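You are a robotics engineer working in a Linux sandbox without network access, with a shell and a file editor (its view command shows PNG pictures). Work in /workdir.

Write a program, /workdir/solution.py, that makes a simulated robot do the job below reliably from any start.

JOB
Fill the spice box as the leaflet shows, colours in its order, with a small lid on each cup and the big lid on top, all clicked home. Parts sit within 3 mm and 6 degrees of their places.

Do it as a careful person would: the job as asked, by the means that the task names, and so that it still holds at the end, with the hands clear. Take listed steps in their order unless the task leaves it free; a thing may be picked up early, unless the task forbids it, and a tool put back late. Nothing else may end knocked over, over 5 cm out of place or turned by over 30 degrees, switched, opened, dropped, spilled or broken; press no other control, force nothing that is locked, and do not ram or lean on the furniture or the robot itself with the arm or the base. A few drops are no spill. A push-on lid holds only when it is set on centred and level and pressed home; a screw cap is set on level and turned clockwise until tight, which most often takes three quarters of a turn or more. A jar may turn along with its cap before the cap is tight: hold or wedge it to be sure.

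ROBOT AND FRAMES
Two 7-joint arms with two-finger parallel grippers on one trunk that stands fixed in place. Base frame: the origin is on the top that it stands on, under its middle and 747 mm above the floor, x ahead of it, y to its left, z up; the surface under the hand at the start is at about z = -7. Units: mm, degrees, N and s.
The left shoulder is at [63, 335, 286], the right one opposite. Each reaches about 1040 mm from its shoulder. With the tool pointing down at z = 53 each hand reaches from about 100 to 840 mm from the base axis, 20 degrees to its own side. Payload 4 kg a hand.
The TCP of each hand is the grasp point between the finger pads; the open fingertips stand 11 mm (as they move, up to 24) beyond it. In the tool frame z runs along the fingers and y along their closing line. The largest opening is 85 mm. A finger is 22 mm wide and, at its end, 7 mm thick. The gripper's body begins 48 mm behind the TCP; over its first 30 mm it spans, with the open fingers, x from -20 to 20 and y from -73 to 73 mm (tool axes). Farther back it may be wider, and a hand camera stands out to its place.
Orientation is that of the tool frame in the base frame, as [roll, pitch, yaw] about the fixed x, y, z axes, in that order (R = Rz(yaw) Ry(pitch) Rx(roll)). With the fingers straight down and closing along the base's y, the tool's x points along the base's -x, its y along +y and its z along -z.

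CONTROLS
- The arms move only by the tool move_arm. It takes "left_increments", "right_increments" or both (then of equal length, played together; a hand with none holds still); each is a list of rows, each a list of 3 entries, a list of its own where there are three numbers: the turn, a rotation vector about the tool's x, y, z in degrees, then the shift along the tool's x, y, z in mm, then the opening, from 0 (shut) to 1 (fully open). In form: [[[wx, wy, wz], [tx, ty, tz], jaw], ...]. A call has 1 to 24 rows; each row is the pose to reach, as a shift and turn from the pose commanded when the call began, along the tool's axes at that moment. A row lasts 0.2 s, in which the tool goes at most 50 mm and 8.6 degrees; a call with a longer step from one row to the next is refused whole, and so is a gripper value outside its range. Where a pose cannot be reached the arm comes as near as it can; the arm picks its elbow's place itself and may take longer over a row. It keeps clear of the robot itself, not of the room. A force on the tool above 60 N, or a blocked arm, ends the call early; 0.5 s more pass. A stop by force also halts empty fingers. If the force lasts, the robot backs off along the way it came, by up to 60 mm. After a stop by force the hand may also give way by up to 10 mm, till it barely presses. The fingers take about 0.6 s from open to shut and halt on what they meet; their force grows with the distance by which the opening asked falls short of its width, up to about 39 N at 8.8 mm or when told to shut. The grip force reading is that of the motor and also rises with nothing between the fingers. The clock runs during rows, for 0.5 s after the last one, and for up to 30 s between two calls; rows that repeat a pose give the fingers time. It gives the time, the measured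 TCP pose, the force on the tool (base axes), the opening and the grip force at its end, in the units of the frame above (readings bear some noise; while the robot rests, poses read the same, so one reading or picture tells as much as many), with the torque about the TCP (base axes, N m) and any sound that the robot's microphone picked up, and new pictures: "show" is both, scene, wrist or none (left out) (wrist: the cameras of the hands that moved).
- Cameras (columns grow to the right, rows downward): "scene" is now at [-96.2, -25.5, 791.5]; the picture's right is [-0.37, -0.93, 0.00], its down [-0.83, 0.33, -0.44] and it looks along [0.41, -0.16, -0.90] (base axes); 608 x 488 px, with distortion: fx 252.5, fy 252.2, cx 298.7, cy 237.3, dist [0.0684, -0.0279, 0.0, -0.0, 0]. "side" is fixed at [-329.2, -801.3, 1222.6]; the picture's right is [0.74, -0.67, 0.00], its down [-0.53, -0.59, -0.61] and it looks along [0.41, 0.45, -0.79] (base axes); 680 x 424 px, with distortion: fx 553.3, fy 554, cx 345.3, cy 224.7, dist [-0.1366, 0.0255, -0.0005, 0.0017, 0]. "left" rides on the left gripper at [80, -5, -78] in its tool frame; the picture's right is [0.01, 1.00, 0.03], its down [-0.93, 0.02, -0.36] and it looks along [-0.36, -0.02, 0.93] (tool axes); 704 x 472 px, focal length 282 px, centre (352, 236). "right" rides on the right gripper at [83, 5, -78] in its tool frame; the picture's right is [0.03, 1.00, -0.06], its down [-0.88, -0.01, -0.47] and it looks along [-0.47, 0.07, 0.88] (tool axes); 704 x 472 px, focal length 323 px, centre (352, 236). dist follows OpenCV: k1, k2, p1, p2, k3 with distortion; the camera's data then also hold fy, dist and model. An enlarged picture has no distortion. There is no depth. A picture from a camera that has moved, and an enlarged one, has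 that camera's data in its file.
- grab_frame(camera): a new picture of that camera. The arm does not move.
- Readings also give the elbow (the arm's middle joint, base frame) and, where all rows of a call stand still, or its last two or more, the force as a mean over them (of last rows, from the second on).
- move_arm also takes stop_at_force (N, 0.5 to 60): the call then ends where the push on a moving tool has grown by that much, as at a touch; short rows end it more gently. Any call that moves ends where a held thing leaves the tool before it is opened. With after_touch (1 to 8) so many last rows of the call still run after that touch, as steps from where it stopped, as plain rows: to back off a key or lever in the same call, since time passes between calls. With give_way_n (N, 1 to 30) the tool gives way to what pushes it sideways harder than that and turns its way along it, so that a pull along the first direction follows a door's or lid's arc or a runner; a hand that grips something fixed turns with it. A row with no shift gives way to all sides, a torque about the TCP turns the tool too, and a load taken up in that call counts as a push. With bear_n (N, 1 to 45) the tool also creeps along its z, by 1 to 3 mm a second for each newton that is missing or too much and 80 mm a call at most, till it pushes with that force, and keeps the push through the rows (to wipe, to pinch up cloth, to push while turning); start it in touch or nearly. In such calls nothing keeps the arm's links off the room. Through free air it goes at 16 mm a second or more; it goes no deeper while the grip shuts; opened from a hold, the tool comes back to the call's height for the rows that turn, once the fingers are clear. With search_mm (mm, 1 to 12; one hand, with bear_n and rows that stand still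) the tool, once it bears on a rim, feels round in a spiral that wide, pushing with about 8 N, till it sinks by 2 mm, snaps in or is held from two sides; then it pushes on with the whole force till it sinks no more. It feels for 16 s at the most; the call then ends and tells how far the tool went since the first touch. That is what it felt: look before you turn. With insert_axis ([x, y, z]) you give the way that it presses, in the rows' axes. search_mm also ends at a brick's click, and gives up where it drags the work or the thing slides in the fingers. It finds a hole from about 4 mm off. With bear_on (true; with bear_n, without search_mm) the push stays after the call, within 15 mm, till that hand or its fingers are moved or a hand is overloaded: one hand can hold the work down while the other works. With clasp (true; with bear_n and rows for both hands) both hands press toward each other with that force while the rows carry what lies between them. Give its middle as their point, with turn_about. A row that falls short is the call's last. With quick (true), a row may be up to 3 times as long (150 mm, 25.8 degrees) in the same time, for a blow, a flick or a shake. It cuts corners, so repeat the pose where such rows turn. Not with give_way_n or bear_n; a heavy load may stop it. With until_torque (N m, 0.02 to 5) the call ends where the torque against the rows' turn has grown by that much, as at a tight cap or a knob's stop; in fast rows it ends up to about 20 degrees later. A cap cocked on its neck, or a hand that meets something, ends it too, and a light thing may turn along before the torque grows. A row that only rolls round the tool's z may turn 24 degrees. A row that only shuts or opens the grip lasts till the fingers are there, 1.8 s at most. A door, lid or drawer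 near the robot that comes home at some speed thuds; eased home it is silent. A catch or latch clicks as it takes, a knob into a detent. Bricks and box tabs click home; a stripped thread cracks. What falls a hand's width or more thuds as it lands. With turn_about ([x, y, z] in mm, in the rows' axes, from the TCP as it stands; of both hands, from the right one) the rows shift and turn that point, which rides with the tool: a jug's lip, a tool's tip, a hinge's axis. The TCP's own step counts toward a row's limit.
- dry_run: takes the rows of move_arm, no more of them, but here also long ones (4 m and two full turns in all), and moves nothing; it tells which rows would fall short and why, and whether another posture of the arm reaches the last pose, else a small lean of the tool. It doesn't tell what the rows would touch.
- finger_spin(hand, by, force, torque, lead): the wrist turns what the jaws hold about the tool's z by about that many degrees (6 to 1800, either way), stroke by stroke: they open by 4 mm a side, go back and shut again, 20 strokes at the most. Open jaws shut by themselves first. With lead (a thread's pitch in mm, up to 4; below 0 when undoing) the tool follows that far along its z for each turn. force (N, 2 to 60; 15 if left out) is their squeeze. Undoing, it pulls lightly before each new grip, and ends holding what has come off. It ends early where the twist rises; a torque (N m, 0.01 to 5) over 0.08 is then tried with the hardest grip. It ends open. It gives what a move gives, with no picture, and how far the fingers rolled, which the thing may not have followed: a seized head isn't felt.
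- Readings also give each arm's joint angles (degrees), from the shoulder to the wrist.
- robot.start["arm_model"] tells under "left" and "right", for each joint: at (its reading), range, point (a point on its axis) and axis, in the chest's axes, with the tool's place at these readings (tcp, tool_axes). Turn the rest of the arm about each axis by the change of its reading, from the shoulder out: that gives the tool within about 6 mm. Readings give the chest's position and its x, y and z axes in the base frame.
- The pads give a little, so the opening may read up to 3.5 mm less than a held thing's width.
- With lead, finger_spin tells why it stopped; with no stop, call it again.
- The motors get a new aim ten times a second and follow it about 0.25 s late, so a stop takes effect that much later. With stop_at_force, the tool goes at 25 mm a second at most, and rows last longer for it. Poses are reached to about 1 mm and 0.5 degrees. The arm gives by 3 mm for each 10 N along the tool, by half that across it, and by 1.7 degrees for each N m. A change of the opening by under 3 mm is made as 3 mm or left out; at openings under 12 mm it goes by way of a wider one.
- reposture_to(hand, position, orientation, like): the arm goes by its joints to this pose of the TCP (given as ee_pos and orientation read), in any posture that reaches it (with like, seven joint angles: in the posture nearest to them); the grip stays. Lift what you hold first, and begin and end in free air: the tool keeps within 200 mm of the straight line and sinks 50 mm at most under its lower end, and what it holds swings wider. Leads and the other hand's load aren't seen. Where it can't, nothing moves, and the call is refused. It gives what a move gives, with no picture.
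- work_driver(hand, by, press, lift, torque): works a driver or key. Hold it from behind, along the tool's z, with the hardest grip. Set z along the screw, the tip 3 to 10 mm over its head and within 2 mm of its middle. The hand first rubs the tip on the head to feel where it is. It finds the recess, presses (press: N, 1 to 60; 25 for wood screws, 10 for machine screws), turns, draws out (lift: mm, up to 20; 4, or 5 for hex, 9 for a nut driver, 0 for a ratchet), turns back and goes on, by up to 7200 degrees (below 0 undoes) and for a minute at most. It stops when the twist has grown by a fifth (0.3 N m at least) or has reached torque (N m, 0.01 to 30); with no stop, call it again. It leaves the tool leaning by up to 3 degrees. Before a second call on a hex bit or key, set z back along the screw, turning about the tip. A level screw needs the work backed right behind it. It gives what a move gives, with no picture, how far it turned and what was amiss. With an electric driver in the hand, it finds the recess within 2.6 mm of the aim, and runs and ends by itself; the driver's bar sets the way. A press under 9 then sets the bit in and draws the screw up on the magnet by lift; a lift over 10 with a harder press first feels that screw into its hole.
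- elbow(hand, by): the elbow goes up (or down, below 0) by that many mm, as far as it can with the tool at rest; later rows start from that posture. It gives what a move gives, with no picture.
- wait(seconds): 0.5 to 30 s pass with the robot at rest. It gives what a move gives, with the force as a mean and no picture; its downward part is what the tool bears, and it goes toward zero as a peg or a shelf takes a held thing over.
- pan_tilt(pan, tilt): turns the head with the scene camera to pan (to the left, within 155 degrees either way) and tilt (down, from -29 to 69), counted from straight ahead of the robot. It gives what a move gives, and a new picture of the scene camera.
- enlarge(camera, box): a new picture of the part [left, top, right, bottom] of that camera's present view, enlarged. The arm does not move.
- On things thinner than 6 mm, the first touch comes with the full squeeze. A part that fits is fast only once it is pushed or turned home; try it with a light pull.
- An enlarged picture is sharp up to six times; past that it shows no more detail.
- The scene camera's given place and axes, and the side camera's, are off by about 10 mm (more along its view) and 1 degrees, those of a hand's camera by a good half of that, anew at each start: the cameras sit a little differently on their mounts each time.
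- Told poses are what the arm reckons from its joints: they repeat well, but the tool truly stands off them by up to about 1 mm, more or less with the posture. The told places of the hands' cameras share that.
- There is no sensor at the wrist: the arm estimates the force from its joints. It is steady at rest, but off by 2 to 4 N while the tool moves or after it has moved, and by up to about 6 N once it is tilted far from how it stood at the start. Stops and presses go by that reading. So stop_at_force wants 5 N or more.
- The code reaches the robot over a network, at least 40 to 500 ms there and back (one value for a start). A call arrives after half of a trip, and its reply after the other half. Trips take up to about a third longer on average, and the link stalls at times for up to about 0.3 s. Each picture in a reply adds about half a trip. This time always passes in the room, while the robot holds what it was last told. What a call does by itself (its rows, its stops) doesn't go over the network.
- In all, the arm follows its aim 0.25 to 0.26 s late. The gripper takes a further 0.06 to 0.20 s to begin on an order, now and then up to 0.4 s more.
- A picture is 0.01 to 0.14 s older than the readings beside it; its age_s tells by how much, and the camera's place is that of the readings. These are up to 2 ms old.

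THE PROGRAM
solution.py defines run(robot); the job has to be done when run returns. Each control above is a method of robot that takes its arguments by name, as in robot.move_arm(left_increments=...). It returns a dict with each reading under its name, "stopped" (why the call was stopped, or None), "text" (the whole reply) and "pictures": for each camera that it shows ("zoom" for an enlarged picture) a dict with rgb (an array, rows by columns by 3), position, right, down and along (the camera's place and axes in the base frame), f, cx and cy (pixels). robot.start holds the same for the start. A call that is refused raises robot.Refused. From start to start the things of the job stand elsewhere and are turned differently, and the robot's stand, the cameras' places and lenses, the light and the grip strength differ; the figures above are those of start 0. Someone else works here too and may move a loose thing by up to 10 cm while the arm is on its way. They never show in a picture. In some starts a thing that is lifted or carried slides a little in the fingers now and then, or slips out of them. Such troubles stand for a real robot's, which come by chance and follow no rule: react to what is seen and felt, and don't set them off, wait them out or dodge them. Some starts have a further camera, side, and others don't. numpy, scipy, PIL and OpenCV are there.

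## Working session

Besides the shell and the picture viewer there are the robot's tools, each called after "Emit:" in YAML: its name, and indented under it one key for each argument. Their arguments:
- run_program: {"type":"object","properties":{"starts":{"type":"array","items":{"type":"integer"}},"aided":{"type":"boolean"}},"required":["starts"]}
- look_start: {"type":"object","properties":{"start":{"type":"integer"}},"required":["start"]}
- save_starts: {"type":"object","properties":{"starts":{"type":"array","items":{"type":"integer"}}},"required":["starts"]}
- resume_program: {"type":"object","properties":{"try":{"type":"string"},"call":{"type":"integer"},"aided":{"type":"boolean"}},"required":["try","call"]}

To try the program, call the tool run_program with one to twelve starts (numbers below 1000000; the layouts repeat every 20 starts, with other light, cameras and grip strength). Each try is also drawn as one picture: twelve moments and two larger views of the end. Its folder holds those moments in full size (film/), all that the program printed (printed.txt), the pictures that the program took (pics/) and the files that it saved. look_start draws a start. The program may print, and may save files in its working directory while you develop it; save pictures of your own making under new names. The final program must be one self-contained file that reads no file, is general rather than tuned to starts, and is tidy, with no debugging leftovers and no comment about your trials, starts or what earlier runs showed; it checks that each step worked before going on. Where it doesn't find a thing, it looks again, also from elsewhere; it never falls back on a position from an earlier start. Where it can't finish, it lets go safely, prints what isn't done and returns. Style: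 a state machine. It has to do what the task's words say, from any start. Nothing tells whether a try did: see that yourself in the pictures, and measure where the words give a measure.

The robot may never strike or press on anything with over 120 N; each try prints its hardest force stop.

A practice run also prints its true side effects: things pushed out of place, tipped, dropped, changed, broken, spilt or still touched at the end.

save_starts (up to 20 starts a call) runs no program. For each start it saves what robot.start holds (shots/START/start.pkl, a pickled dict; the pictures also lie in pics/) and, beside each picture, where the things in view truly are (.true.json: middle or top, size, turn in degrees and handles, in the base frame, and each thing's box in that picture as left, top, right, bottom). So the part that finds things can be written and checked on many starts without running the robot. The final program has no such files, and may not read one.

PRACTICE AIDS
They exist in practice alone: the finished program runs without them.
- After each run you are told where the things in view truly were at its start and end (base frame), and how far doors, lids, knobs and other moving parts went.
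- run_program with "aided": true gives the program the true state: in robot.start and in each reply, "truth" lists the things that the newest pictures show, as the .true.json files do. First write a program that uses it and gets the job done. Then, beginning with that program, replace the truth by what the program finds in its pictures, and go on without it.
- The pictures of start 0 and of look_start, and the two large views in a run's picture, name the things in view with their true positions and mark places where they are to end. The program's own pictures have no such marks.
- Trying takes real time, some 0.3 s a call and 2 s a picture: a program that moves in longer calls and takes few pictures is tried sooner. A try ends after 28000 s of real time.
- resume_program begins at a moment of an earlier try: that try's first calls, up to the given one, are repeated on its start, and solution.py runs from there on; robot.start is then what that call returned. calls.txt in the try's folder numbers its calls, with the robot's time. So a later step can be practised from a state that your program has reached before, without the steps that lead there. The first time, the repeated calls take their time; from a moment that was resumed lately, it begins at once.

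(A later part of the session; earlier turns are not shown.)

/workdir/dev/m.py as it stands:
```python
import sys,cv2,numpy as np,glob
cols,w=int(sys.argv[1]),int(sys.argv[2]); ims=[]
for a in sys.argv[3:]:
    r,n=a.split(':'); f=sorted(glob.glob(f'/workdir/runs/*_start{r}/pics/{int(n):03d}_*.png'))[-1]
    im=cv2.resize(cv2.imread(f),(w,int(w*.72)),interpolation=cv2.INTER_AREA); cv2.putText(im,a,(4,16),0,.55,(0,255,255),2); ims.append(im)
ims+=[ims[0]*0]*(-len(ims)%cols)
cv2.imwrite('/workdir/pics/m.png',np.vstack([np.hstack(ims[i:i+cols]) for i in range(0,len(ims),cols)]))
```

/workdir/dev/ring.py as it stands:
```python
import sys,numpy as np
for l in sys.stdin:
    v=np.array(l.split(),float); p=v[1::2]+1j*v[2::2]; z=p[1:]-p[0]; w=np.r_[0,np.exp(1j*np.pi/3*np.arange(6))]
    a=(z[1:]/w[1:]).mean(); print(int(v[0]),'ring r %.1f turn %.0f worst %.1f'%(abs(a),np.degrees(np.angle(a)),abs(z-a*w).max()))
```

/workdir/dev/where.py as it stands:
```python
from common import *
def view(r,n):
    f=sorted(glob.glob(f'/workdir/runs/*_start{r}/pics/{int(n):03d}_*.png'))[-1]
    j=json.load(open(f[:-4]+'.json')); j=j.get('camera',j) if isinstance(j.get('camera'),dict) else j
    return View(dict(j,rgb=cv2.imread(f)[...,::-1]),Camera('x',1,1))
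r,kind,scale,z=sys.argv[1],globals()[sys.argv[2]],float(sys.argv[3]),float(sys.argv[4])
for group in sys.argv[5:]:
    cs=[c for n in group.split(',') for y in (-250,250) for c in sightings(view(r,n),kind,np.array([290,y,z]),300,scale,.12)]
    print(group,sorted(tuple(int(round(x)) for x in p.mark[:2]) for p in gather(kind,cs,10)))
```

Emit:
run_program:
  starts: [5010,5011,5012,5013,5014,5015,5016,5017,5018,5019]
  aided: false

```text
start 5010: the program ran to its end; ended at 537 s after 346 calls; force stops 0; side effects: none; picture: runs/026_start5010/film.png
truly, at the start (base frame, mm): round spice box middle [331.0, -14.0, 31.0], turned -21.0 degrees; cumin cup middle [366.0, 378.0, 21.0], turned 108.0 degrees; lentil cup middle [308.0, 210.0, 21.0], turned -74.0 degrees; chilli cup middle [293.0, 410.0, 21.0], turned 75.0 degrees; split gram cup middle [214.0, 420.0, 21.0], turned -87.0 degrees; mustard cup middle [232.0, 257.0, 21.0], turned -153.0 degrees; turmeric cup middle [336.0, -254.0, 21.0], turned 34.0 degrees; fennel cup middle [267.0, -283.0, 21.0], turned -90.0 degrees; small clear lid middle [375.0, 268.0, 13.0], turned -75.0 degrees; small clear lid middle [318.0, -189.0, 13.0], turned -94.0 degrees; small clear lid middle [406.0, -177.0, 13.0], turned 64.0 degrees; small clear lid middle [236.0, -208.0, 13.0], turned -49.0 degrees; small clear lid middle [297.0, 307.0, 13.0], turned 144.0 degrees; small clear lid middle [414.0, -244.0, 13.0], turned 177.0 degrees; small clear lid middle [245.0, -375.0, 13.0], turned -15.0 degrees; big window lid middle [400.0, -386.0, 17.0], turned 64.0 degrees
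truly, at the end (base frame, mm): round spice box middle [331.0, -14.0, 31.0], turned -21.0 degrees; cumin cup middle [331.0, -15.0, 21.0], turned 48.0 degrees; lentil cup middle [387.0, -11.0, 21.0], turned -79.0 degrees; chilli cup middle [357.0, 35.0, 21.0], turned 11.0 degrees; split gram cup middle [301.0, 32.0, 21.0], turned -169.0 degrees; mustard cup middle [276.0, -17.0, 21.0], turned 174.0 degrees; turmeric cup middle [306.0, -63.0, 21.0], turned 66.0 degrees; fennel cup middle [361.0, -59.0, 21.0], turned -61.0 degrees; small clear lid middle [357.0, 35.0, 48.0], turned -109.0 degrees; small clear lid middle [331.0, -15.0, 48.0], turned -82.0 degrees; small clear lid middle [306.0, -63.0, 48.0], turned 87.0 degrees; small clear lid middle [387.0, -11.0, 48.0], turned -8.0 degrees; small clear lid middle [301.0, 32.0, 48.0], turned 99.0 degrees; small clear lid middle [276.0, -17.0, 48.0], turned 160.0 degrees; small clear lid middle [361.0, -59.0, 48.0], turned 41.0 degrees; big window lid middle [331.0, -14.0, 75.0], turned 123.0 degrees
The spice box is filled and closed.

start 5011: the program ran to its end; ended at 572 s after 377 calls; force stops 0; side effects: none; picture: runs/026_start5011/film.png
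truly, at the start (base frame, mm): round spice box middle [208.0, -112.0, 26.0], turned 98.0 degrees; chilli cup middle [175.0, 285.0, 16.0], turned 10.0 degrees; fennel cup middle [367.0, 140.0, 16.0], turned 138.0 degrees; lentil cup middle [300.0, 161.0, 16.0], turned 14.0 degrees; split gram cup middle [409.0, -83.0, 12.0], turned 82.0 degrees; mustard cup middle [283.0, 258.0, 16.0], turned -54.0 degrees; turmeric cup middle [350.0, 241.0, 16.0], turned -158.0 degrees; cumin cup middle [205.0, 135.0, 16.0], turned -158.0 degrees; small clear lid middle [199.0, -288.0, 8.0], turned 69.0 degrees; small clear lid middle [385.0, -185.0, 4.0], turned -19.0 degrees; small clear lid middle [419.0, -269.0, 8.0], turned 153.0 degrees; small clear lid middle [218.0, -348.0, 8.0], turned 179.0 degrees; small clear lid middle [321.0, -338.0, 8.0], turned 161.0 degrees; small clear lid middle [408.0, -354.0, 8.0], turned 178.0 degrees; small clear lid middle [226.0, -434.0, 8.0], turned -46.0 degrees; big window lid middle [346.0, -468.0, 13.0], turned 150.0 degrees
truly, at the end (base frame, mm): round spice box middle [209.0, -112.0, 26.0], turned 98.0 degrees; chilli cup middle [209.0, -113.0, 16.0], turned 76.0 degrees; fennel cup middle [261.0, -110.0, 16.0], turned 144.0 degrees; lentil cup middle [234.0, -63.0, 16.0], turned 6.0 degrees; split gram cup middle [180.0, -66.0, 16.0], turned 58.0 degrees; mustard cup middle [155.0, -116.0, 16.0], turned -115.0 degrees; turmeric cup middle [184.0, -160.0, 16.0], turned -171.0 degrees; cumin cup middle [238.0, -157.0, 16.0], turned 174.0 degrees; small clear lid middle [155.0, -116.0, 43.0], turned 24.0 degrees; small clear lid middle [180.0, -66.0, 43.0], turned -35.0 degrees; small clear lid middle [238.0, -157.0, 43.0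], turned 160.0 degrees; small clear lid middle [184.0, -160.0, 43.0], turned -135.0 degrees; small clear lid middle [261.0, -110.0, 43.0], turned -120.0 degrees; small clear lid middle [234.0, -63.0, 43.0], turned -166.0 degrees; small clear lid middle [209.0, -113.0, 43.0], turned 27.0 degrees; big window lid middle [209.0, -112.0, 69.0], turned -129.0 degrees
The spice box is filled and closed.

start 5012: the program ran to its end; ended at 760 s after 462 calls; force stops 0; side effects: none; picture: runs/026_start5012/film.png
truly, at the start (base frame, mm): round spice box middle [299.0, -13.0, 26.0], turned -78.0 degrees; cumin cup middle [401.0, 209.0, 15.0], turned 28.0 degrees; fennel cup middle [308.0, 277.0, 15.0], turned -129.0 degrees; mustard cup middle [99.0, 233.0, 11.0], turned 53.0 degrees; split gram cup middle [384.0, 338.0, 15.0], turned 141.0 degrees; chilli cup middle [302.0, 355.0, 15.0], turned 33.0 degrees; turmeric cup middle [306.0, 189.0, 15.0], turned 105.0 degrees; lentil cup middle [225.0, 230.0, 15.0], turned -2.0 degrees; small clear lid middle [222.0, -212.0, 7.0], turned -167.0 degrees; small clear lid middle [341.0, -184.0, 7.0], turned 8.0 degrees; small clear lid middle [426.0, 47.0, 3.0], turned 158.0 degrees; small clear lid middle [261.0, -300.0, 7.0], turned 60.0 degrees; small clear lid middle [353.0, -260.0, 7.0], turned 134.0 degrees; small clear lid middle [449.0, -236.0, 7.0], turned -68.0 degrees; small clear lid middle [271.0, -384.0, 7.0], turned 69.0 degrees; big window lid middle [419.0, -377.0, 12.0], turned -168.0 degrees
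truly, at the end (base frame, mm): round spice box middle [300.0, -13.0, 26.0], turned -78.0 degrees; cumin cup middle [300.0, -13.0, 16.0], turned 24.0 degrees; fennel cup middle [358.0, -6.0, 16.0], turned -135.0 degrees; mustard cup middle [323.0, 41.0, 16.0], turned 157.0 degrees; split gram cup middle [265.0, 33.0, 16.0], turned 83.0 degrees; chilli cup middle [241.0, -20.0, 16.0], turned -20.0 degrees; turmeric cup middle [278.0, -66.0, 16.0], turned 91.0 degrees; lentil cup middle [335.0, -60.0, 16.0], turned -16.0 degrees; small clear lid middle [358.0, -6.0, 45.0], turned -112.0 degrees; small clear lid middle [265.0, 33.0, 45.0], turned 14.0 degrees; small clear lid middle [278.0, -66.0, 45.0], turned -177.0 degrees; small clear lid middle [241.0, -20.0, 45.0], turned 175.0 degrees; small clear lid middle [300.0, -13.0, 45.0], turned -127.0 degrees; small clear lid middle [335.0, -60.0, 45.0], turned -38.0 degrees; small clear lid middle [323.0, 41.0, 45.0], turned 153.0 degrees; big window lid middle [300.0, -13.0, 73.0], turned -108.0 degrees
pick: the small lid is not where it was
The spice box is filled and closed.

start 5013: the program ran to its end; ended at 560 s after 362 calls; force stops 0; side effects: none; picture: runs/026_start5013/film.png
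truly, at the start (base frame, mm): round spice box middle [358.0, -12.0, 28.0], turned -98.0 degrees; turmeric cup middle [388.0, 355.0, 18.0], turned -50.0 degrees; cumin cup middle [309.0, 367.0, 18.0], turned 113.0 degrees; mustard cup middle [223.0, 397.0, 14.0], turned -31.0 degrees; split gram cup middle [353.0, 212.0, 18.0], turned 82.0 degrees; chilli cup middle [461.0, 204.0, 18.0], turned -59.0 degrees; lentil cup middle [483.0, 283.0, 18.0], turned -68.0 degrees; fennel cup middle [384.0, 269.0, 18.0], turned 144.0 degrees; small clear lid middle [235.0, -160.0, 10.0], turned 143.0 degrees; small clear lid middle [316.0, -179.0, 10.0], turned 83.0 degrees; small clear lid middle [413.0, -163.0, 10.0], turned 52.0 degrees; small clear lid middle [212.0, -254.0, 10.0], turned -44.0 degrees; small clear lid middle [304.0, -246.0, 10.0], turned -126.0 degrees; small clear lid middle [385.0, -225.0, 10.0], turned -150.0 degrees; small clear lid middle [215.0, -321.0, 10.0], turned 33.0 degrees; big window lid middle [357.0, -375.0, 15.0], turned 134.0 degrees
truly, at the end (base frame, mm): round spice box middle [358.0, -12.0, 28.0], turned -99.0 degrees; turmeric cup middle [359.0, -12.0, 18.0], turned -104.0 degrees; cumin cup middle [411.0, -19.0, 18.0], turned 75.0 degrees; mustard cup middle [392.0, 30.0, 18.0], turned -81.0 degrees; split gram cup middle [338.0, 38.0, 18.0], turned 73.0 degrees; chilli cup middle [306.0, -5.0, 18.0], turned -80.0 degrees; lentil cup middle [325.0, -54.0, 18.0], turned -117.0 degrees; fennel cup middle [379.0, -61.0, 18.0], turned 104.0 degrees; small clear lid middle [392.0, 30.0, 44.0], turned -176.0 degrees; small clear lid middle [359.0, -12.0, 44.0], turned 111.0 degrees; small clear lid middle [325.0, -54.0, 44.0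], turned 50.0 degrees; small clear lid middle [306.0, -5.0, 44.0], turned 8.0 degrees; small clear lid middle [411.0, -19.0, 44.0], turned -93.0 degrees; small clear lid middle [338.0, 38.0, 44.0], turned -145.0 degrees; small clear lid middle [379.0, -61.0, 44.0], turned 30.0 degrees; big window lid middle [358.0, -12.0, 70.0], turned -171.0 degrees
The spice box is filled and closed.

start 5014: the program ran to its end; ended at 558 s after 347 calls; force stops 0; side effects: none; picture: runs/026_start5014/film.png
truly, at the start (base frame, mm): round spice box middle [318.0, -36.0, 30.0], turned 16.0 degrees; fennel cup middle [243.0, 162.0, 20.0], turned 32.0 degrees; turmeric cup middle [369.0, -239.0, 20.0], turned 91.0 degrees; mustard cup middle [352.0, 248.0, 20.0], turned 36.0 degrees; split gram cup middle [284.0, 245.0, 20.0], turned -20.0 degrees; lentil cup middle [427.0, 350.0, 20.0], turned 13.0 degrees; cumin cup middle [396.0, -301.0, 20.0], turned -115.0 degrees; chilli cup middle [454.0, 257.0, 20.0], turned 73.0 degrees; small clear lid middle [302.0, -220.0, 12.0], turned -121.0 degrees; small clear lid middle [342.0, 337.0, 12.0], turned -41.0 degrees; small clear lid middle [478.0, -227.0, 12.0], turned -79.0 degrees; small clear lid middle [320.0, -316.0, 12.0], turned -31.0 degrees; small clear lid middle [211.0, 253.0, 12.0], turned 136.0 degrees; small clear lid middle [505.0, -307.0, 12.0], turned 158.0 degrees; small clear lid middle [284.0, -380.0, 12.0], turned 166.0 degrees; big window lid middle [429.0, -433.0, 16.0], turned -153.0 degrees
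truly, at the end (base frame, mm): round spice box middle [318.0, -35.0, 30.0], turned 16.0 degrees; fennel cup middle [318.0, -34.0, 20.0], turned 11.0 degrees; turmeric cup middle [375.0, -30.0, 20.0], turned 148.0 degrees; mustard cup middle [343.0, 16.0, 20.0], turned 53.0 degrees; split gram cup middle [288.0, 12.0, 20.0], turned -17.0 degrees; lentil cup middle [262.0, -39.0, 20.0], turned -21.0 degrees; cumin cup middle [293.0, -86.0, 20.0], turned -74.0 degrees; chilli cup middle [350.0, -81.0, 20.0], turned 28.0 degrees; small clear lid middle [350.0, -81.0, 48.0], turned -115.0 degrees; small clear lid middle [262.0, -39.0, 48.0], turned -73.0 degrees; small clear lid middle [318.0, -34.0, 48.0], turned -45.0 degrees; small clear lid middle [288.0, 12.0, 48.0], turned 23.0 degrees; small clear lid middle [343.0, 16.0, 48.0], turned 155.0 degrees; small clear lid middle [375.0, -30.0, 48.0], turned -178.0 degrees; small clear lid middle [293.0, -86.0, 48.0], turned -136.0 degrees; big window lid middle [318.0, -35.0, 75.0], turned -89.0 degrees
The spice box is filled and closed.

start 5015: the program ran to its end; ended at 649 s after 399 calls; force stops 0; side effects: none; picture: runs/026_start5015/film.png
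truly, at the start (base frame, mm): round spice box middle [335.0, -11.0, 27.0], turned -56.0 degrees; cumin cup middle [376.0, 276.0, 17.0], turned 69.0 degrees; lentil cup middle [297.0, 310.0, 17.0], turned -50.0 degrees; chilli cup middle [250.0, -250.0, 17.0], turned -82.0 degrees; split gram cup middle [304.0, 189.0, 17.0], turned -156.0 degrees; mustard cup middle [420.0, -162.0, 17.0], turned -123.0 degrees; turmeric cup middle [385.0, 350.0, 17.0], turned -129.0 degrees; fennel cup middle [199.0, 268.0, 17.0], turned -160.0 degrees; small clear lid middle [243.0, -182.0, 9.0], turned -60.0 degrees; small clear lid middle [330.0, -248.0, 9.0], turned 90.0 degrees; small clear lid middle [346.0, -186.0, 9.0], turned 15.0 degrees; small clear lid middle [289.0, 404.0, 9.0], turned 61.0 degrees; small clear lid middle [189.0, 370.0, 9.0], turned 58.0 degrees; small clear lid middle [433.0, -250.0, 9.0], turned -18.0 degrees; small clear lid middle [267.0, -316.0, 9.0], turned 60.0 degrees; big window lid middle [381.0, -375.0, 14.0], turned 114.0 degrees
truly, at the end (base frame, mm): round spice box middle [336.0, -10.0, 27.0], turned -56.0 degrees; cumin cup middle [336.0, -11.0, 17.0], turned 43.0 degrees; lentil cup middle [389.0, -5.0, 17.0], turned -91.0 degrees; chilli cup middle [359.0, 39.0, 17.0], turned -54.0 degrees; split gram cup middle [305.0, 34.0, 17.0], turned -177.0 degrees; mustard cup middle [282.0, -15.0, 17.0], turned -109.0 degrees; turmeric cup middle [313.0, -60.0, 17.0], turned 155.0 degrees; fennel cup middle [367.0, -55.0, 17.0], turned 151.0 degrees; small clear lid middle [336.0, -11.0, 44.0], turned -41.0 degrees; small clear lid middle [305.0, 34.0, 44.0], turned 103.0 degrees; small clear lid middle [359.0, 39.0, 44.0], turned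 91.0 degrees; small clear lid middle [389.0, -5.0, 44.0], turned -2.0 degrees; small clear lid middle [367.0, -55.0, 44.0], turned -24.0 degrees; small clear lid middle [282.0, -15.0, 44.0], turned -6.0 degrees; small clear lid middle [313.0, -60.0, 44.0], turned 44.0 degrees; big window lid middle [336.0, -10.0, 70.0], turned 171.0 degrees
The spice box is filled and closed.

start 5016: the program ran to its end; ended at 628 s after 395 calls; force stops 0; side effects: none; picture: runs/026_start5016/film.png
truly, at the start (base frame, mm): round spice box middle [346.0, 11.0, 29.0], turned -93.0 degrees; cumin cup middle [305.0, 264.0, 20.0], turned 50.0 degrees; fennel cup middle [202.0, 433.0, 20.0], turned -153.0 degrees; lentil cup middle [393.0, 315.0, 20.0], turned -15.0 degrees; split gram cup middle [329.0, 171.0, 20.0], turned 154.0 degrees; turmeric cup middle [274.0, 364.0, 20.0], turned -18.0 degrees; mustard cup middle [217.0, 202.0, 20.0], turned 161.0 degrees; chilli cup middle [411.0, 206.0, 20.0], turned 145.0 degrees; small clear lid middle [241.0, -178.0, 12.0], turned 127.0 degrees; small clear lid middle [305.0, -175.0, 12.0], turned 45.0 degrees; small clear lid middle [420.0, -146.0, 12.0], turned -156.0 degrees; small clear lid middle [259.0, -246.0, 12.0], turned -140.0 degrees; small clear lid middle [335.0, -242.0, 12.0], turned -77.0 degrees; small clear lid middle [408.0, -218.0, 12.0], turned 92.0 degrees; small clear lid middle [245.0, -348.0, 12.0], turned 176.0 degrees; big window lid middle [420.0, -352.0, 16.0], turned 136.0 degrees
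truly, at the end (base frame, mm): round spice box middle [348.0, 11.0, 29.0], turned -93.0 degrees; cumin cup middle [348.0, 12.0, 19.0], turned 17.0 degrees; fennel cup middle [401.0, 17.0, 19.0], turned 128.0 degrees; lentil cup middle [369.0, 59.0, 19.0], turned -54.0 degrees; split gram cup middle [318.0, 52.0, 19.0], turned 149.0 degrees; turmeric cup middle [297.0, 5.0, 19.0], turned -80.0 degrees; mustard cup middle [327.0, -36.0, 19.0], turned 135.0 degrees; chilli cup middle [379.0, -30.0, 19.0], turned 116.0 degrees; small clear lid middle [297.0, 5.0, 45.0], turned 144.0 degrees; small clear lid middle [401.0, 17.0, 45.0], turned 21.0 degrees; small clear lid middle [348.0, 12.0, 45.0], turned -152.0 degrees; small clear lid middle [379.0, -30.0, 45.0], turned -118.0 degrees; small clear lid middle [327.0, -36.0, 45.0], turned -50.0 degrees; small clear lid middle [318.0, 52.0, 45.0], turned 100.0 degrees; small clear lid middle [369.0, 59.0, 45.0], turned -155.0 degrees; big window lid middle [348.0, 11.0, 70.0], turned -170.0 degrees
The spice box is filled and closed.

start 5017: the program ran to its end; ended at 756 s after 465 calls; force stops 0; side effects: none; picture: runs/026_start5017/film.png
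truly, at the start (base frame, mm): round spice box middle [285.0, -170.0, 24.0], turned 163.0 degrees; cumin cup middle [214.0, -528.0, 14.0], turned 71.0 degrees; lentil cup middle [465.0, 118.0, 14.0], turned 25.0 degrees; chilli cup middle [463.0, 46.0, 14.0], turned 147.0 degrees; split gram cup middle [322.0, 56.0, 14.0], turned 121.0 degrees; mustard cup middle [386.0, 211.0, 14.0], turned -54.0 degrees; turmeric cup middle [378.0, 14.0, 14.0], turned -77.0 degrees; fennel cup middle [326.0, 128.0, 14.0], turned -1.0 degrees; small clear lid middle [246.0, -374.0, 7.0], turned 105.0 degrees; small clear lid middle [331.0, -381.0, 7.0], turned 12.0 degrees; small clear lid middle [466.0, -205.0, 3.0], turned -52.0 degrees; small clear lid middle [273.0, -439.0, 7.0], turned -67.0 degrees; small clear lid middle [349.0, -447.0, 7.0], turned -144.0 degrees; small clear lid middle [436.0, -443.0, 7.0], turned 118.0 degrees; small clear lid middle [386.0, 80.0, 7.0], turned 80.0 degrees; big window lid middle [346.0, -577.0, 11.0], turned -41.0 degrees
truly, at the end (base frame, mm): round spice box middle [285.0, -171.0, 24.0], turned 163.0 degrees; cumin cup middle [285.0, -171.0, 14.0], turned 158.0 degrees; lentil cup middle [338.0, -176.0, 14.0], turned -9.0 degrees; chilli cup middle [317.0, -127.0, 14.0], turned 143.0 degrees; split gram cup middle [263.0, -122.0, 14.0], turned 81.0 degrees; mustard cup middle [232.0, -165.0, 14.0], turned -105.0 degrees; turmeric cup middle [254.0, -214.0, 14.0], turned -118.0 degrees; fennel cup middle [306.0, -220.0, 14.0], turned -36.0 degrees; small clear lid middle [232.0, -165.0, 41.0], turned 117.0 degrees; small clear lid middle [317.0, -127.0, 41.0], turned 91.0 degrees; small clear lid middle [285.0, -171.0, 41.0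], turned -49.0 degrees; small clear lid middle [306.0, -220.0, 41.0], turned -26.0 degrees; small clear lid middle [263.0, -122.0, 41.0], turned -34.0 degrees; small clear lid middle [338.0, -176.0, 41.0], turned 150.0 degrees; small clear lid middle [254.0, -214.0, 41.0], turned 77.0 degrees; big window lid middle [285.0, -171.0, 67.0], turned 35.0 degrees
pick: the fingers shut to 0.0 mm and so have missed the knob
The spice box is filled and closed.

start 5018: the program ran to its end; ended at 780 s after 518 calls; force stops 0; side effects: none; picture: runs/026_start5018/film.png
truly, at the start (base frame, mm): round spice box middle [392.0, -149.0, 30.0], turned -96.0 degrees; chilli cup middle [266.0, -424.0, 21.0], turned 5.0 degrees; fennel cup middle [369.0, -355.0, 21.0], turned 44.0 degrees; cumin cup middle [318.0, 256.0, 21.0], turned -71.0 degrees; split gram cup middle [422.0, 198.0, 21.0], turned 102.0 degrees; mustard cup middle [154.0, 174.0, 17.0], turned -58.0 degrees; lentil cup middle [423.0, 118.0, 21.0], turned -99.0 degrees; turmeric cup middle [331.0, 164.0, 21.0], turned 160.0 degrees; small clear lid middle [280.0, -352.0, 13.0], turned -98.0 degrees; small clear lid middle [222.0, 118.0, 13.0], turned -163.0 degrees; small clear lid middle [470.0, -348.0, 13.0], turned 1.0 degrees; small clear lid middle [333.0, 48.0, 13.0], turned -90.0 degrees; small clear lid middle [356.0, -434.0, 13.0], turned -43.0 degrees; small clear lid middle [483.0, -420.0, 13.0], turned -69.0 degrees; small clear lid middle [291.0, -484.0, 13.0], turned -89.0 degrees; big window lid middle [413.0, -547.0, 17.0], turned 122.0 degrees
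truly, at the end (base frame, mm): round spice box middle [392.0, -149.0, 30.0], turned -96.0 degrees; chilli cup middle [392.0, -149.0, 20.0], turned 58.0 degrees; fennel cup middle [445.0, -145.0, 20.0], turned 74.0 degrees; cumin cup middle [416.0, -101.0, 20.0], turned -106.0 degrees; split gram cup middle [361.0, -106.0, 20.0], turned 66.0 degrees; mustard cup middle [338.0, -153.0, 20.0], turned -105.0 degrees; lentil cup middle [369.0, -198.0, 20.0], turned -112.0 degrees; turmeric cup middle [423.0, -193.0, 20.0], turned 119.0 degrees; small clear lid middle [392.0, -149.0, 47.0], turned -94.0 degrees; small clear lid middle [361.0, -106.0, 47.0], turned -166.0 degrees; small clear lid middle [338.0, -153.0, 47.0], turned 39.0 degrees; small clear lid middle [416.0, -101.0, 47.0], turned -95.0 degrees; small clear lid middle [423.0, -193.0, 47.0], turned -31.0 degrees; small clear lid middle [445.0, -145.0, 47.0], turned -1.0 degrees; small clear lid middle [369.0, -198.0, 47.0], turned -17.0 degrees; big window lid middle [392.0, -149.0, 73.0], turned -178.0 degrees
close_cup: the small lid has left the fingers
pick: the fingers met something beside the knob
The spice box is filled and closed.

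start 5019: the program ran to its end; ended at 658 s after 429 calls; force stops 0; side effects: none; picture: runs/026_start5019/film.png
truly, at the start (base frame, mm): round spice box middle [311.0, 48.0, 30.0], turned -61.0 degrees; chilli cup middle [257.0, 436.0, 21.0], turned -19.0 degrees; fennel cup middle [199.0, 505.0, 21.0], turned 26.0 degrees; cumin cup middle [357.0, 273.0, 21.0], turned -42.0 degrees; split gram cup middle [354.0, 366.0, 21.0], turned 7.0 degrees; mustard cup middle [297.0, 235.0, 21.0], turned 178.0 degrees; lentil cup middle [196.0, 324.0, 21.0], turned -9.0 degrees; turmeric cup middle [277.0, 357.0, 21.0], turned 94.0 degrees; small clear lid middle [216.0, -125.0, 13.0], turned 166.0 degrees; small clear lid middle [340.0, -112.0, 13.0], turned 101.0 degrees; small clear lid middle [402.0, -123.0, 13.0], turned -11.0 degrees; small clear lid middle [234.0, -193.0, 13.0], turned -167.0 degrees; small clear lid middle [337.0, -181.0, 13.0], turned -41.0 degrees; small clear lid middle [407.0, -186.0, 13.0], turned 171.0 degrees; small clear lid middle [247.0, -261.0, 13.0], turned -114.0 degrees; big window lid middle [359.0, -328.0, 17.0], turned 170.0 degrees
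truly, at the end (base frame, mm): round spice box middle [312.0, 49.0, 30.0], turned -61.0 degrees; chilli cup middle [312.0, 48.0, 20.0], turned -95.0 degrees; fennel cup middle [362.0, 54.0, 20.0], turned -68.0 degrees; cumin cup middle [332.0, 96.0, 20.0], turned -71.0 degrees; split gram cup middle [280.0, 90.0, 20.0], turned -48.0 degrees; mustard cup middle [260.0, 43.0, 20.0], turned 173.0 degrees; lentil cup middle [291.0, 1.0, 20.0], turned 57.0 degrees; turmeric cup middle [343.0, 7.0, 20.0], turned 38.0 degrees; small clear lid middle [343.0, 7.0, 46.0], turned -171.0 degrees; small clear lid middle [280.0, 90.0, 46.0], turned 105.0 degrees; small clear lid middle [312.0, 48.0, 46.0], turned -5.0 degrees; small clear lid middle [362.0, 54.0, 46.0], turned -138.0 degrees; small clear lid middle [291.0, 1.0, 46.0], turned -14.0 degrees; small clear lid middle [260.0, 43.0, 46.0], turned -147.0 degrees; small clear lid middle [332.0, 96.0, 46.0], turned -84.0 degrees; big window lid middle [312.0, 49.0, 71.0], turned -134.0 degrees
pick: the small lid is not where it was
The spice box is filled and closed.
```

```bash
cd /workdir && python3 dev/ring.py <<'E'
5010 331 -14 331 -15 387 -11 357 35 301 32 276 -17 306 -63 361 -59
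5011 209 -112 209 -113 261 -110 234 -63 180 -66 155 -116 184 -160 238 -157
5012 300 -13 300 -13 358 -6 323 41 265 33 241 -20 278 -66 335 -60
5013 358 -12 359 -12 411 -19 392 30 338 38 306 -5 325 -54 379 -61
5014 318 -35 318 -34 375 -30 343 16 288 12 262 -39 293 -86 350 -81
5015 336 -10 336 -11 389 -5 359 39 305 34 282 -15 313 -60 367 -55
5016 348 11 348 12 401 17 369 59 318 52 297 5 327 -36 379 -30
5017 285 -171 285 -171 338 -176 317 -127 263 -122 232 -165 254 -214 306 -220
5018 392 -149 392 -149 445 -145 416 -101 361 -106 338 -153 369 -198 423 -193
5019 312 49 312 48 362 54 332 96 280 90 260 43 291 1 343 7
E
for r in 5012 5017 5018 5019; do echo $r; ls runs/026_start$r/pics | grep png | awk -F_ '$1>58' | tr '\n' ' ' | sed 's/.png//g; s/_zoom/z/g; s/_left/l/g; s/_right/r/g'; echo; done
```

```text
5010 ring r 55.1 turn 3 worst 1.2
5011 ring r 53.9 turn 3 worst 1.9
5012 ring r 58.4 turn 7 worst 1.1
5013 ring r 53.4 turn -8 worst 1.2
5014 ring r 56.5 turn 4 worst 1.6
5015 ring r 54.2 turn 5 worst 1.0
5016 ring r 51.8 turn 6 worst 1.5
5017 ring r 53.5 turn -6 worst 0.9
5018 ring r 53.6 turn 5 worst 1.3
5019 ring r 51.7 turn 7 worst 1.7
5012
064r 068r 071r 075r 078r 084r 088r 091r 096r 103z 114z 115z 119z 139z 140z 151z 160z 170z 171z 175z 187z 188z 198z 204z 214z 215z 220z 235z 236z 246z 255z 265z 266z 270z 282z 283z 293z 297z 304z 305z 308l 312l 315l 319l 323l 328r 332r 335r 339r 343r 348z 353z 363z 364z 368z 379z 380z 390z 397z 406z 407z 411z 426z 427z 436z 439z 449z 450z 454z 469z 470z 479z 482z 491z 492z 507z 
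5017
066r 069r 073r 076r 081r 085r 088r 092r 098r 107z 118z 119z 123z 135z 136z 146z 149z 159z 160z 165z 182z 183z 193z 196z 207z 208z 213z 228z 229z 239z 242z 252z 253z 257z 270z 271z 281z 290z 299z 300z 304z 317z 318z 328z 336z 346z 347z 350l 353l 356l 361l 365l 370r 373r 376r 379r 384r 391z 394z 403z 404z 408z 421z 422z 431z 438z 449z 450z 454z 469z 470z 479z 482z 492z 493z 509z 
5018
063r 067r 070r 074r 077r 082r 087r 090r 096r 102z 111z 112z 117z 126z 127z 138z 141z 150z 151z 156z 169z 170z 180z 185z 194z 195z 200z 211z 212z 223z 226z 235z 236z 240z 252z 253z 263z 270z 280z 281z 285z 299z 300z 309z 313z 327z 331z 340z 341z 345z 358z 359z 369z 372z 387z 388z 391l 394l 397l 400l 404l 409r 413r 416r 420r 424r 430z 434z 445z 446z 449l 452l 455l 460l 464l 469r 472r 475r 479r 484r 490z 499z 507z 508z 512z 525z 526z 535z 538z 547z 548z 564z 
5019
059l 065r 069r 072r 077r 081r 086r 091r 095r 100r 110z 120z 121z 126z 133z 134z 144z 147z 158z 159z 163z 172z 173z 183z 187z 197z 198z 202z 210z 211z 220z 224z 231z 232z 236l 239l 242l 246l 251l 256r 259r 262r 266r 271r 277z 285z 295z 296z 300z 308z 309z 318z 325z 334z 335z 340z 349z 350z 360z 363z 372z 373z 378z 386z 387z 397z 405z 415z 416z 420z 427z 428z 438z 444z 453z 454z 472z 
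```

```bash
cd /workdir && python3 dev/m.py 3 420 5018:372 5018:388 5018:409 5018:434 5018:446 5018:469; awk '$1>=322 && $1<=345' runs/026_start5018/calls.txt | cut -c1-110; cd dev; python3 where.py 5018 LID .97 24 63,67,70 409,413,416 469,472,475;  python3 where.py 5012 LID 1.06 19 64,68,71 328,332,335; python3 where.py 5017 LID .97 18 66,69,73 370,373,376; python3 where.py 5019 LID .94 24 65,69,72 256,259,262
```

```text
322 485.4 s move_arm
323 487.9 s move_arm
324 489.2 s move_arm
325 491.0 s move_arm
326 491.2 s dry_run
327 493.1 s move_arm
328 493.3 s enlarge
329 493.7 s dry_run
330 497.8 s move_arm
331 497.9 s enlarge
332 499.3 s move_arm
333 500.9 s move_arm
334 502.1 s move_arm
335 503.4 s move_arm
336 504.8 s move_arm
337 505.0 s dry_run
338 509.0 s move_arm
339 510.8 s move_arm
340 512.0 s move_arm
341 513.1 s move_arm
342 513.3 s dry_run
343 517.7 s move_arm
344 519.9 s reposture_to
345 520.1 s enlarge
63,67,70 [(281, -350), (293, -484), (359, -434), (476, -347), (488, -420)]
409,413,416 [(321, -9), (381, -117)]
469,472,475 [(327, -21), (380, -118)]
64,68,71 [(221, -212), (262, -302), (271, -382), (340, -187), (351, -260), (423, 32), (443, -238)]
328,332,335 [(263, 29), (281, 7), (301, -23), (302, -271), (327, 36), (344, 15), (366, -15), (423, 33), (443, -238)]
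66,69,73 [(246, -372), (273, -436), (331, -378), (348, -443), (380, 84), (435, -437), (462, -203)]
370,373,376 [(261, -134), (286, -188), (321, -163), (321, -140), (346, -193), (357, -406), (380, 84)]
65,69,72 [(220, -125), (239, -195), (253, -264), (339, -187), (343, -120), (403, -131), (407, -192)]
256,259,262 [(220, -125), (323, 47), (339, -187), (405, -120), (408, -192)]
```

View /workdir/pics/m.png

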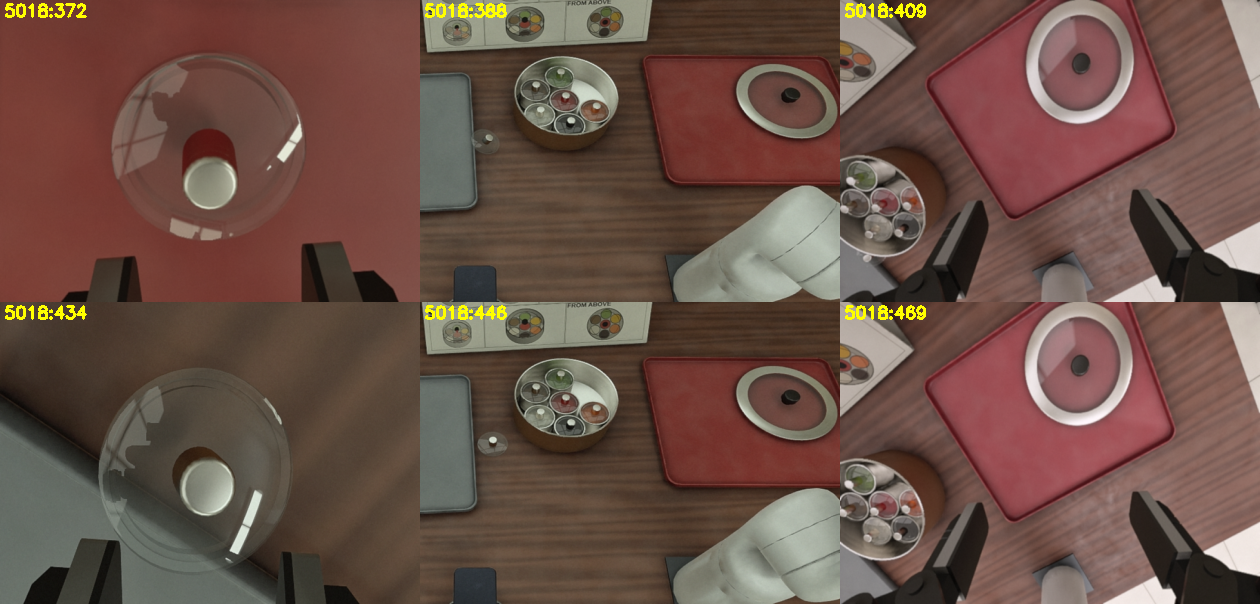

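```bash
cd /workdir && cmp solution.py runs/026_start5019/solution.py && cmp solution.py runs/025_start5000/solution.py && echo same; grep -n "^import\|^from\|^def run" solution.py; grep -n -i -c "truth\|pickle\|imwrite\|open(" solution.py; python3 - <<'E'
import cv2,numpy as np
ims=[cv2.imread(f'/workdir/runs/026_start{r}/film.png')[600:,70:570] for r in (5018,5019)]
z=[cv2.resize(cv2.imread(f),(500,335)) for f in ('/workdir/runs/026_start5018/pics/564_zoom.png','/workdir/runs/026_start5019/pics/472_zoom.png')]
cv2.imwrite('/workdir/pics/end.png',np.vstack([np.hstack(ims),np.hstack(z)]))
E
```

```text
same
7:from dataclasses import dataclass, field, replace
8:from itertools import product
10:import cv2
11:import numpy as np
12:from scipy.optimize import least_squares, linear_sum_assignment
13:from scipy.spatial.transform import Rotation
1516:def run(robot):
0
```

View /workdir/pics/end.png

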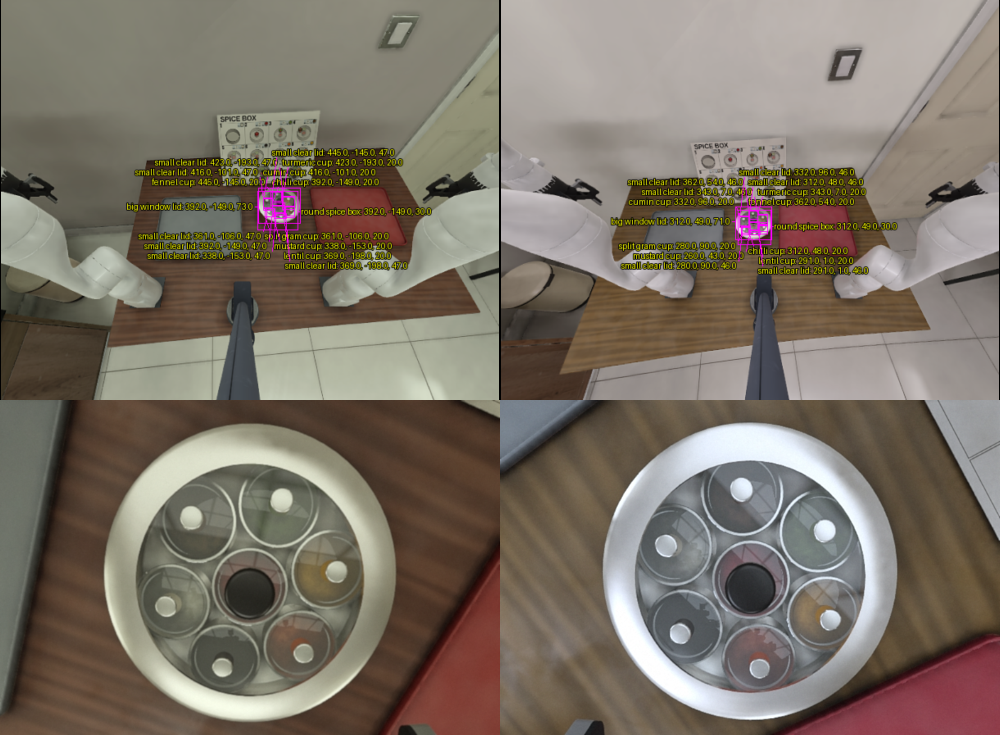

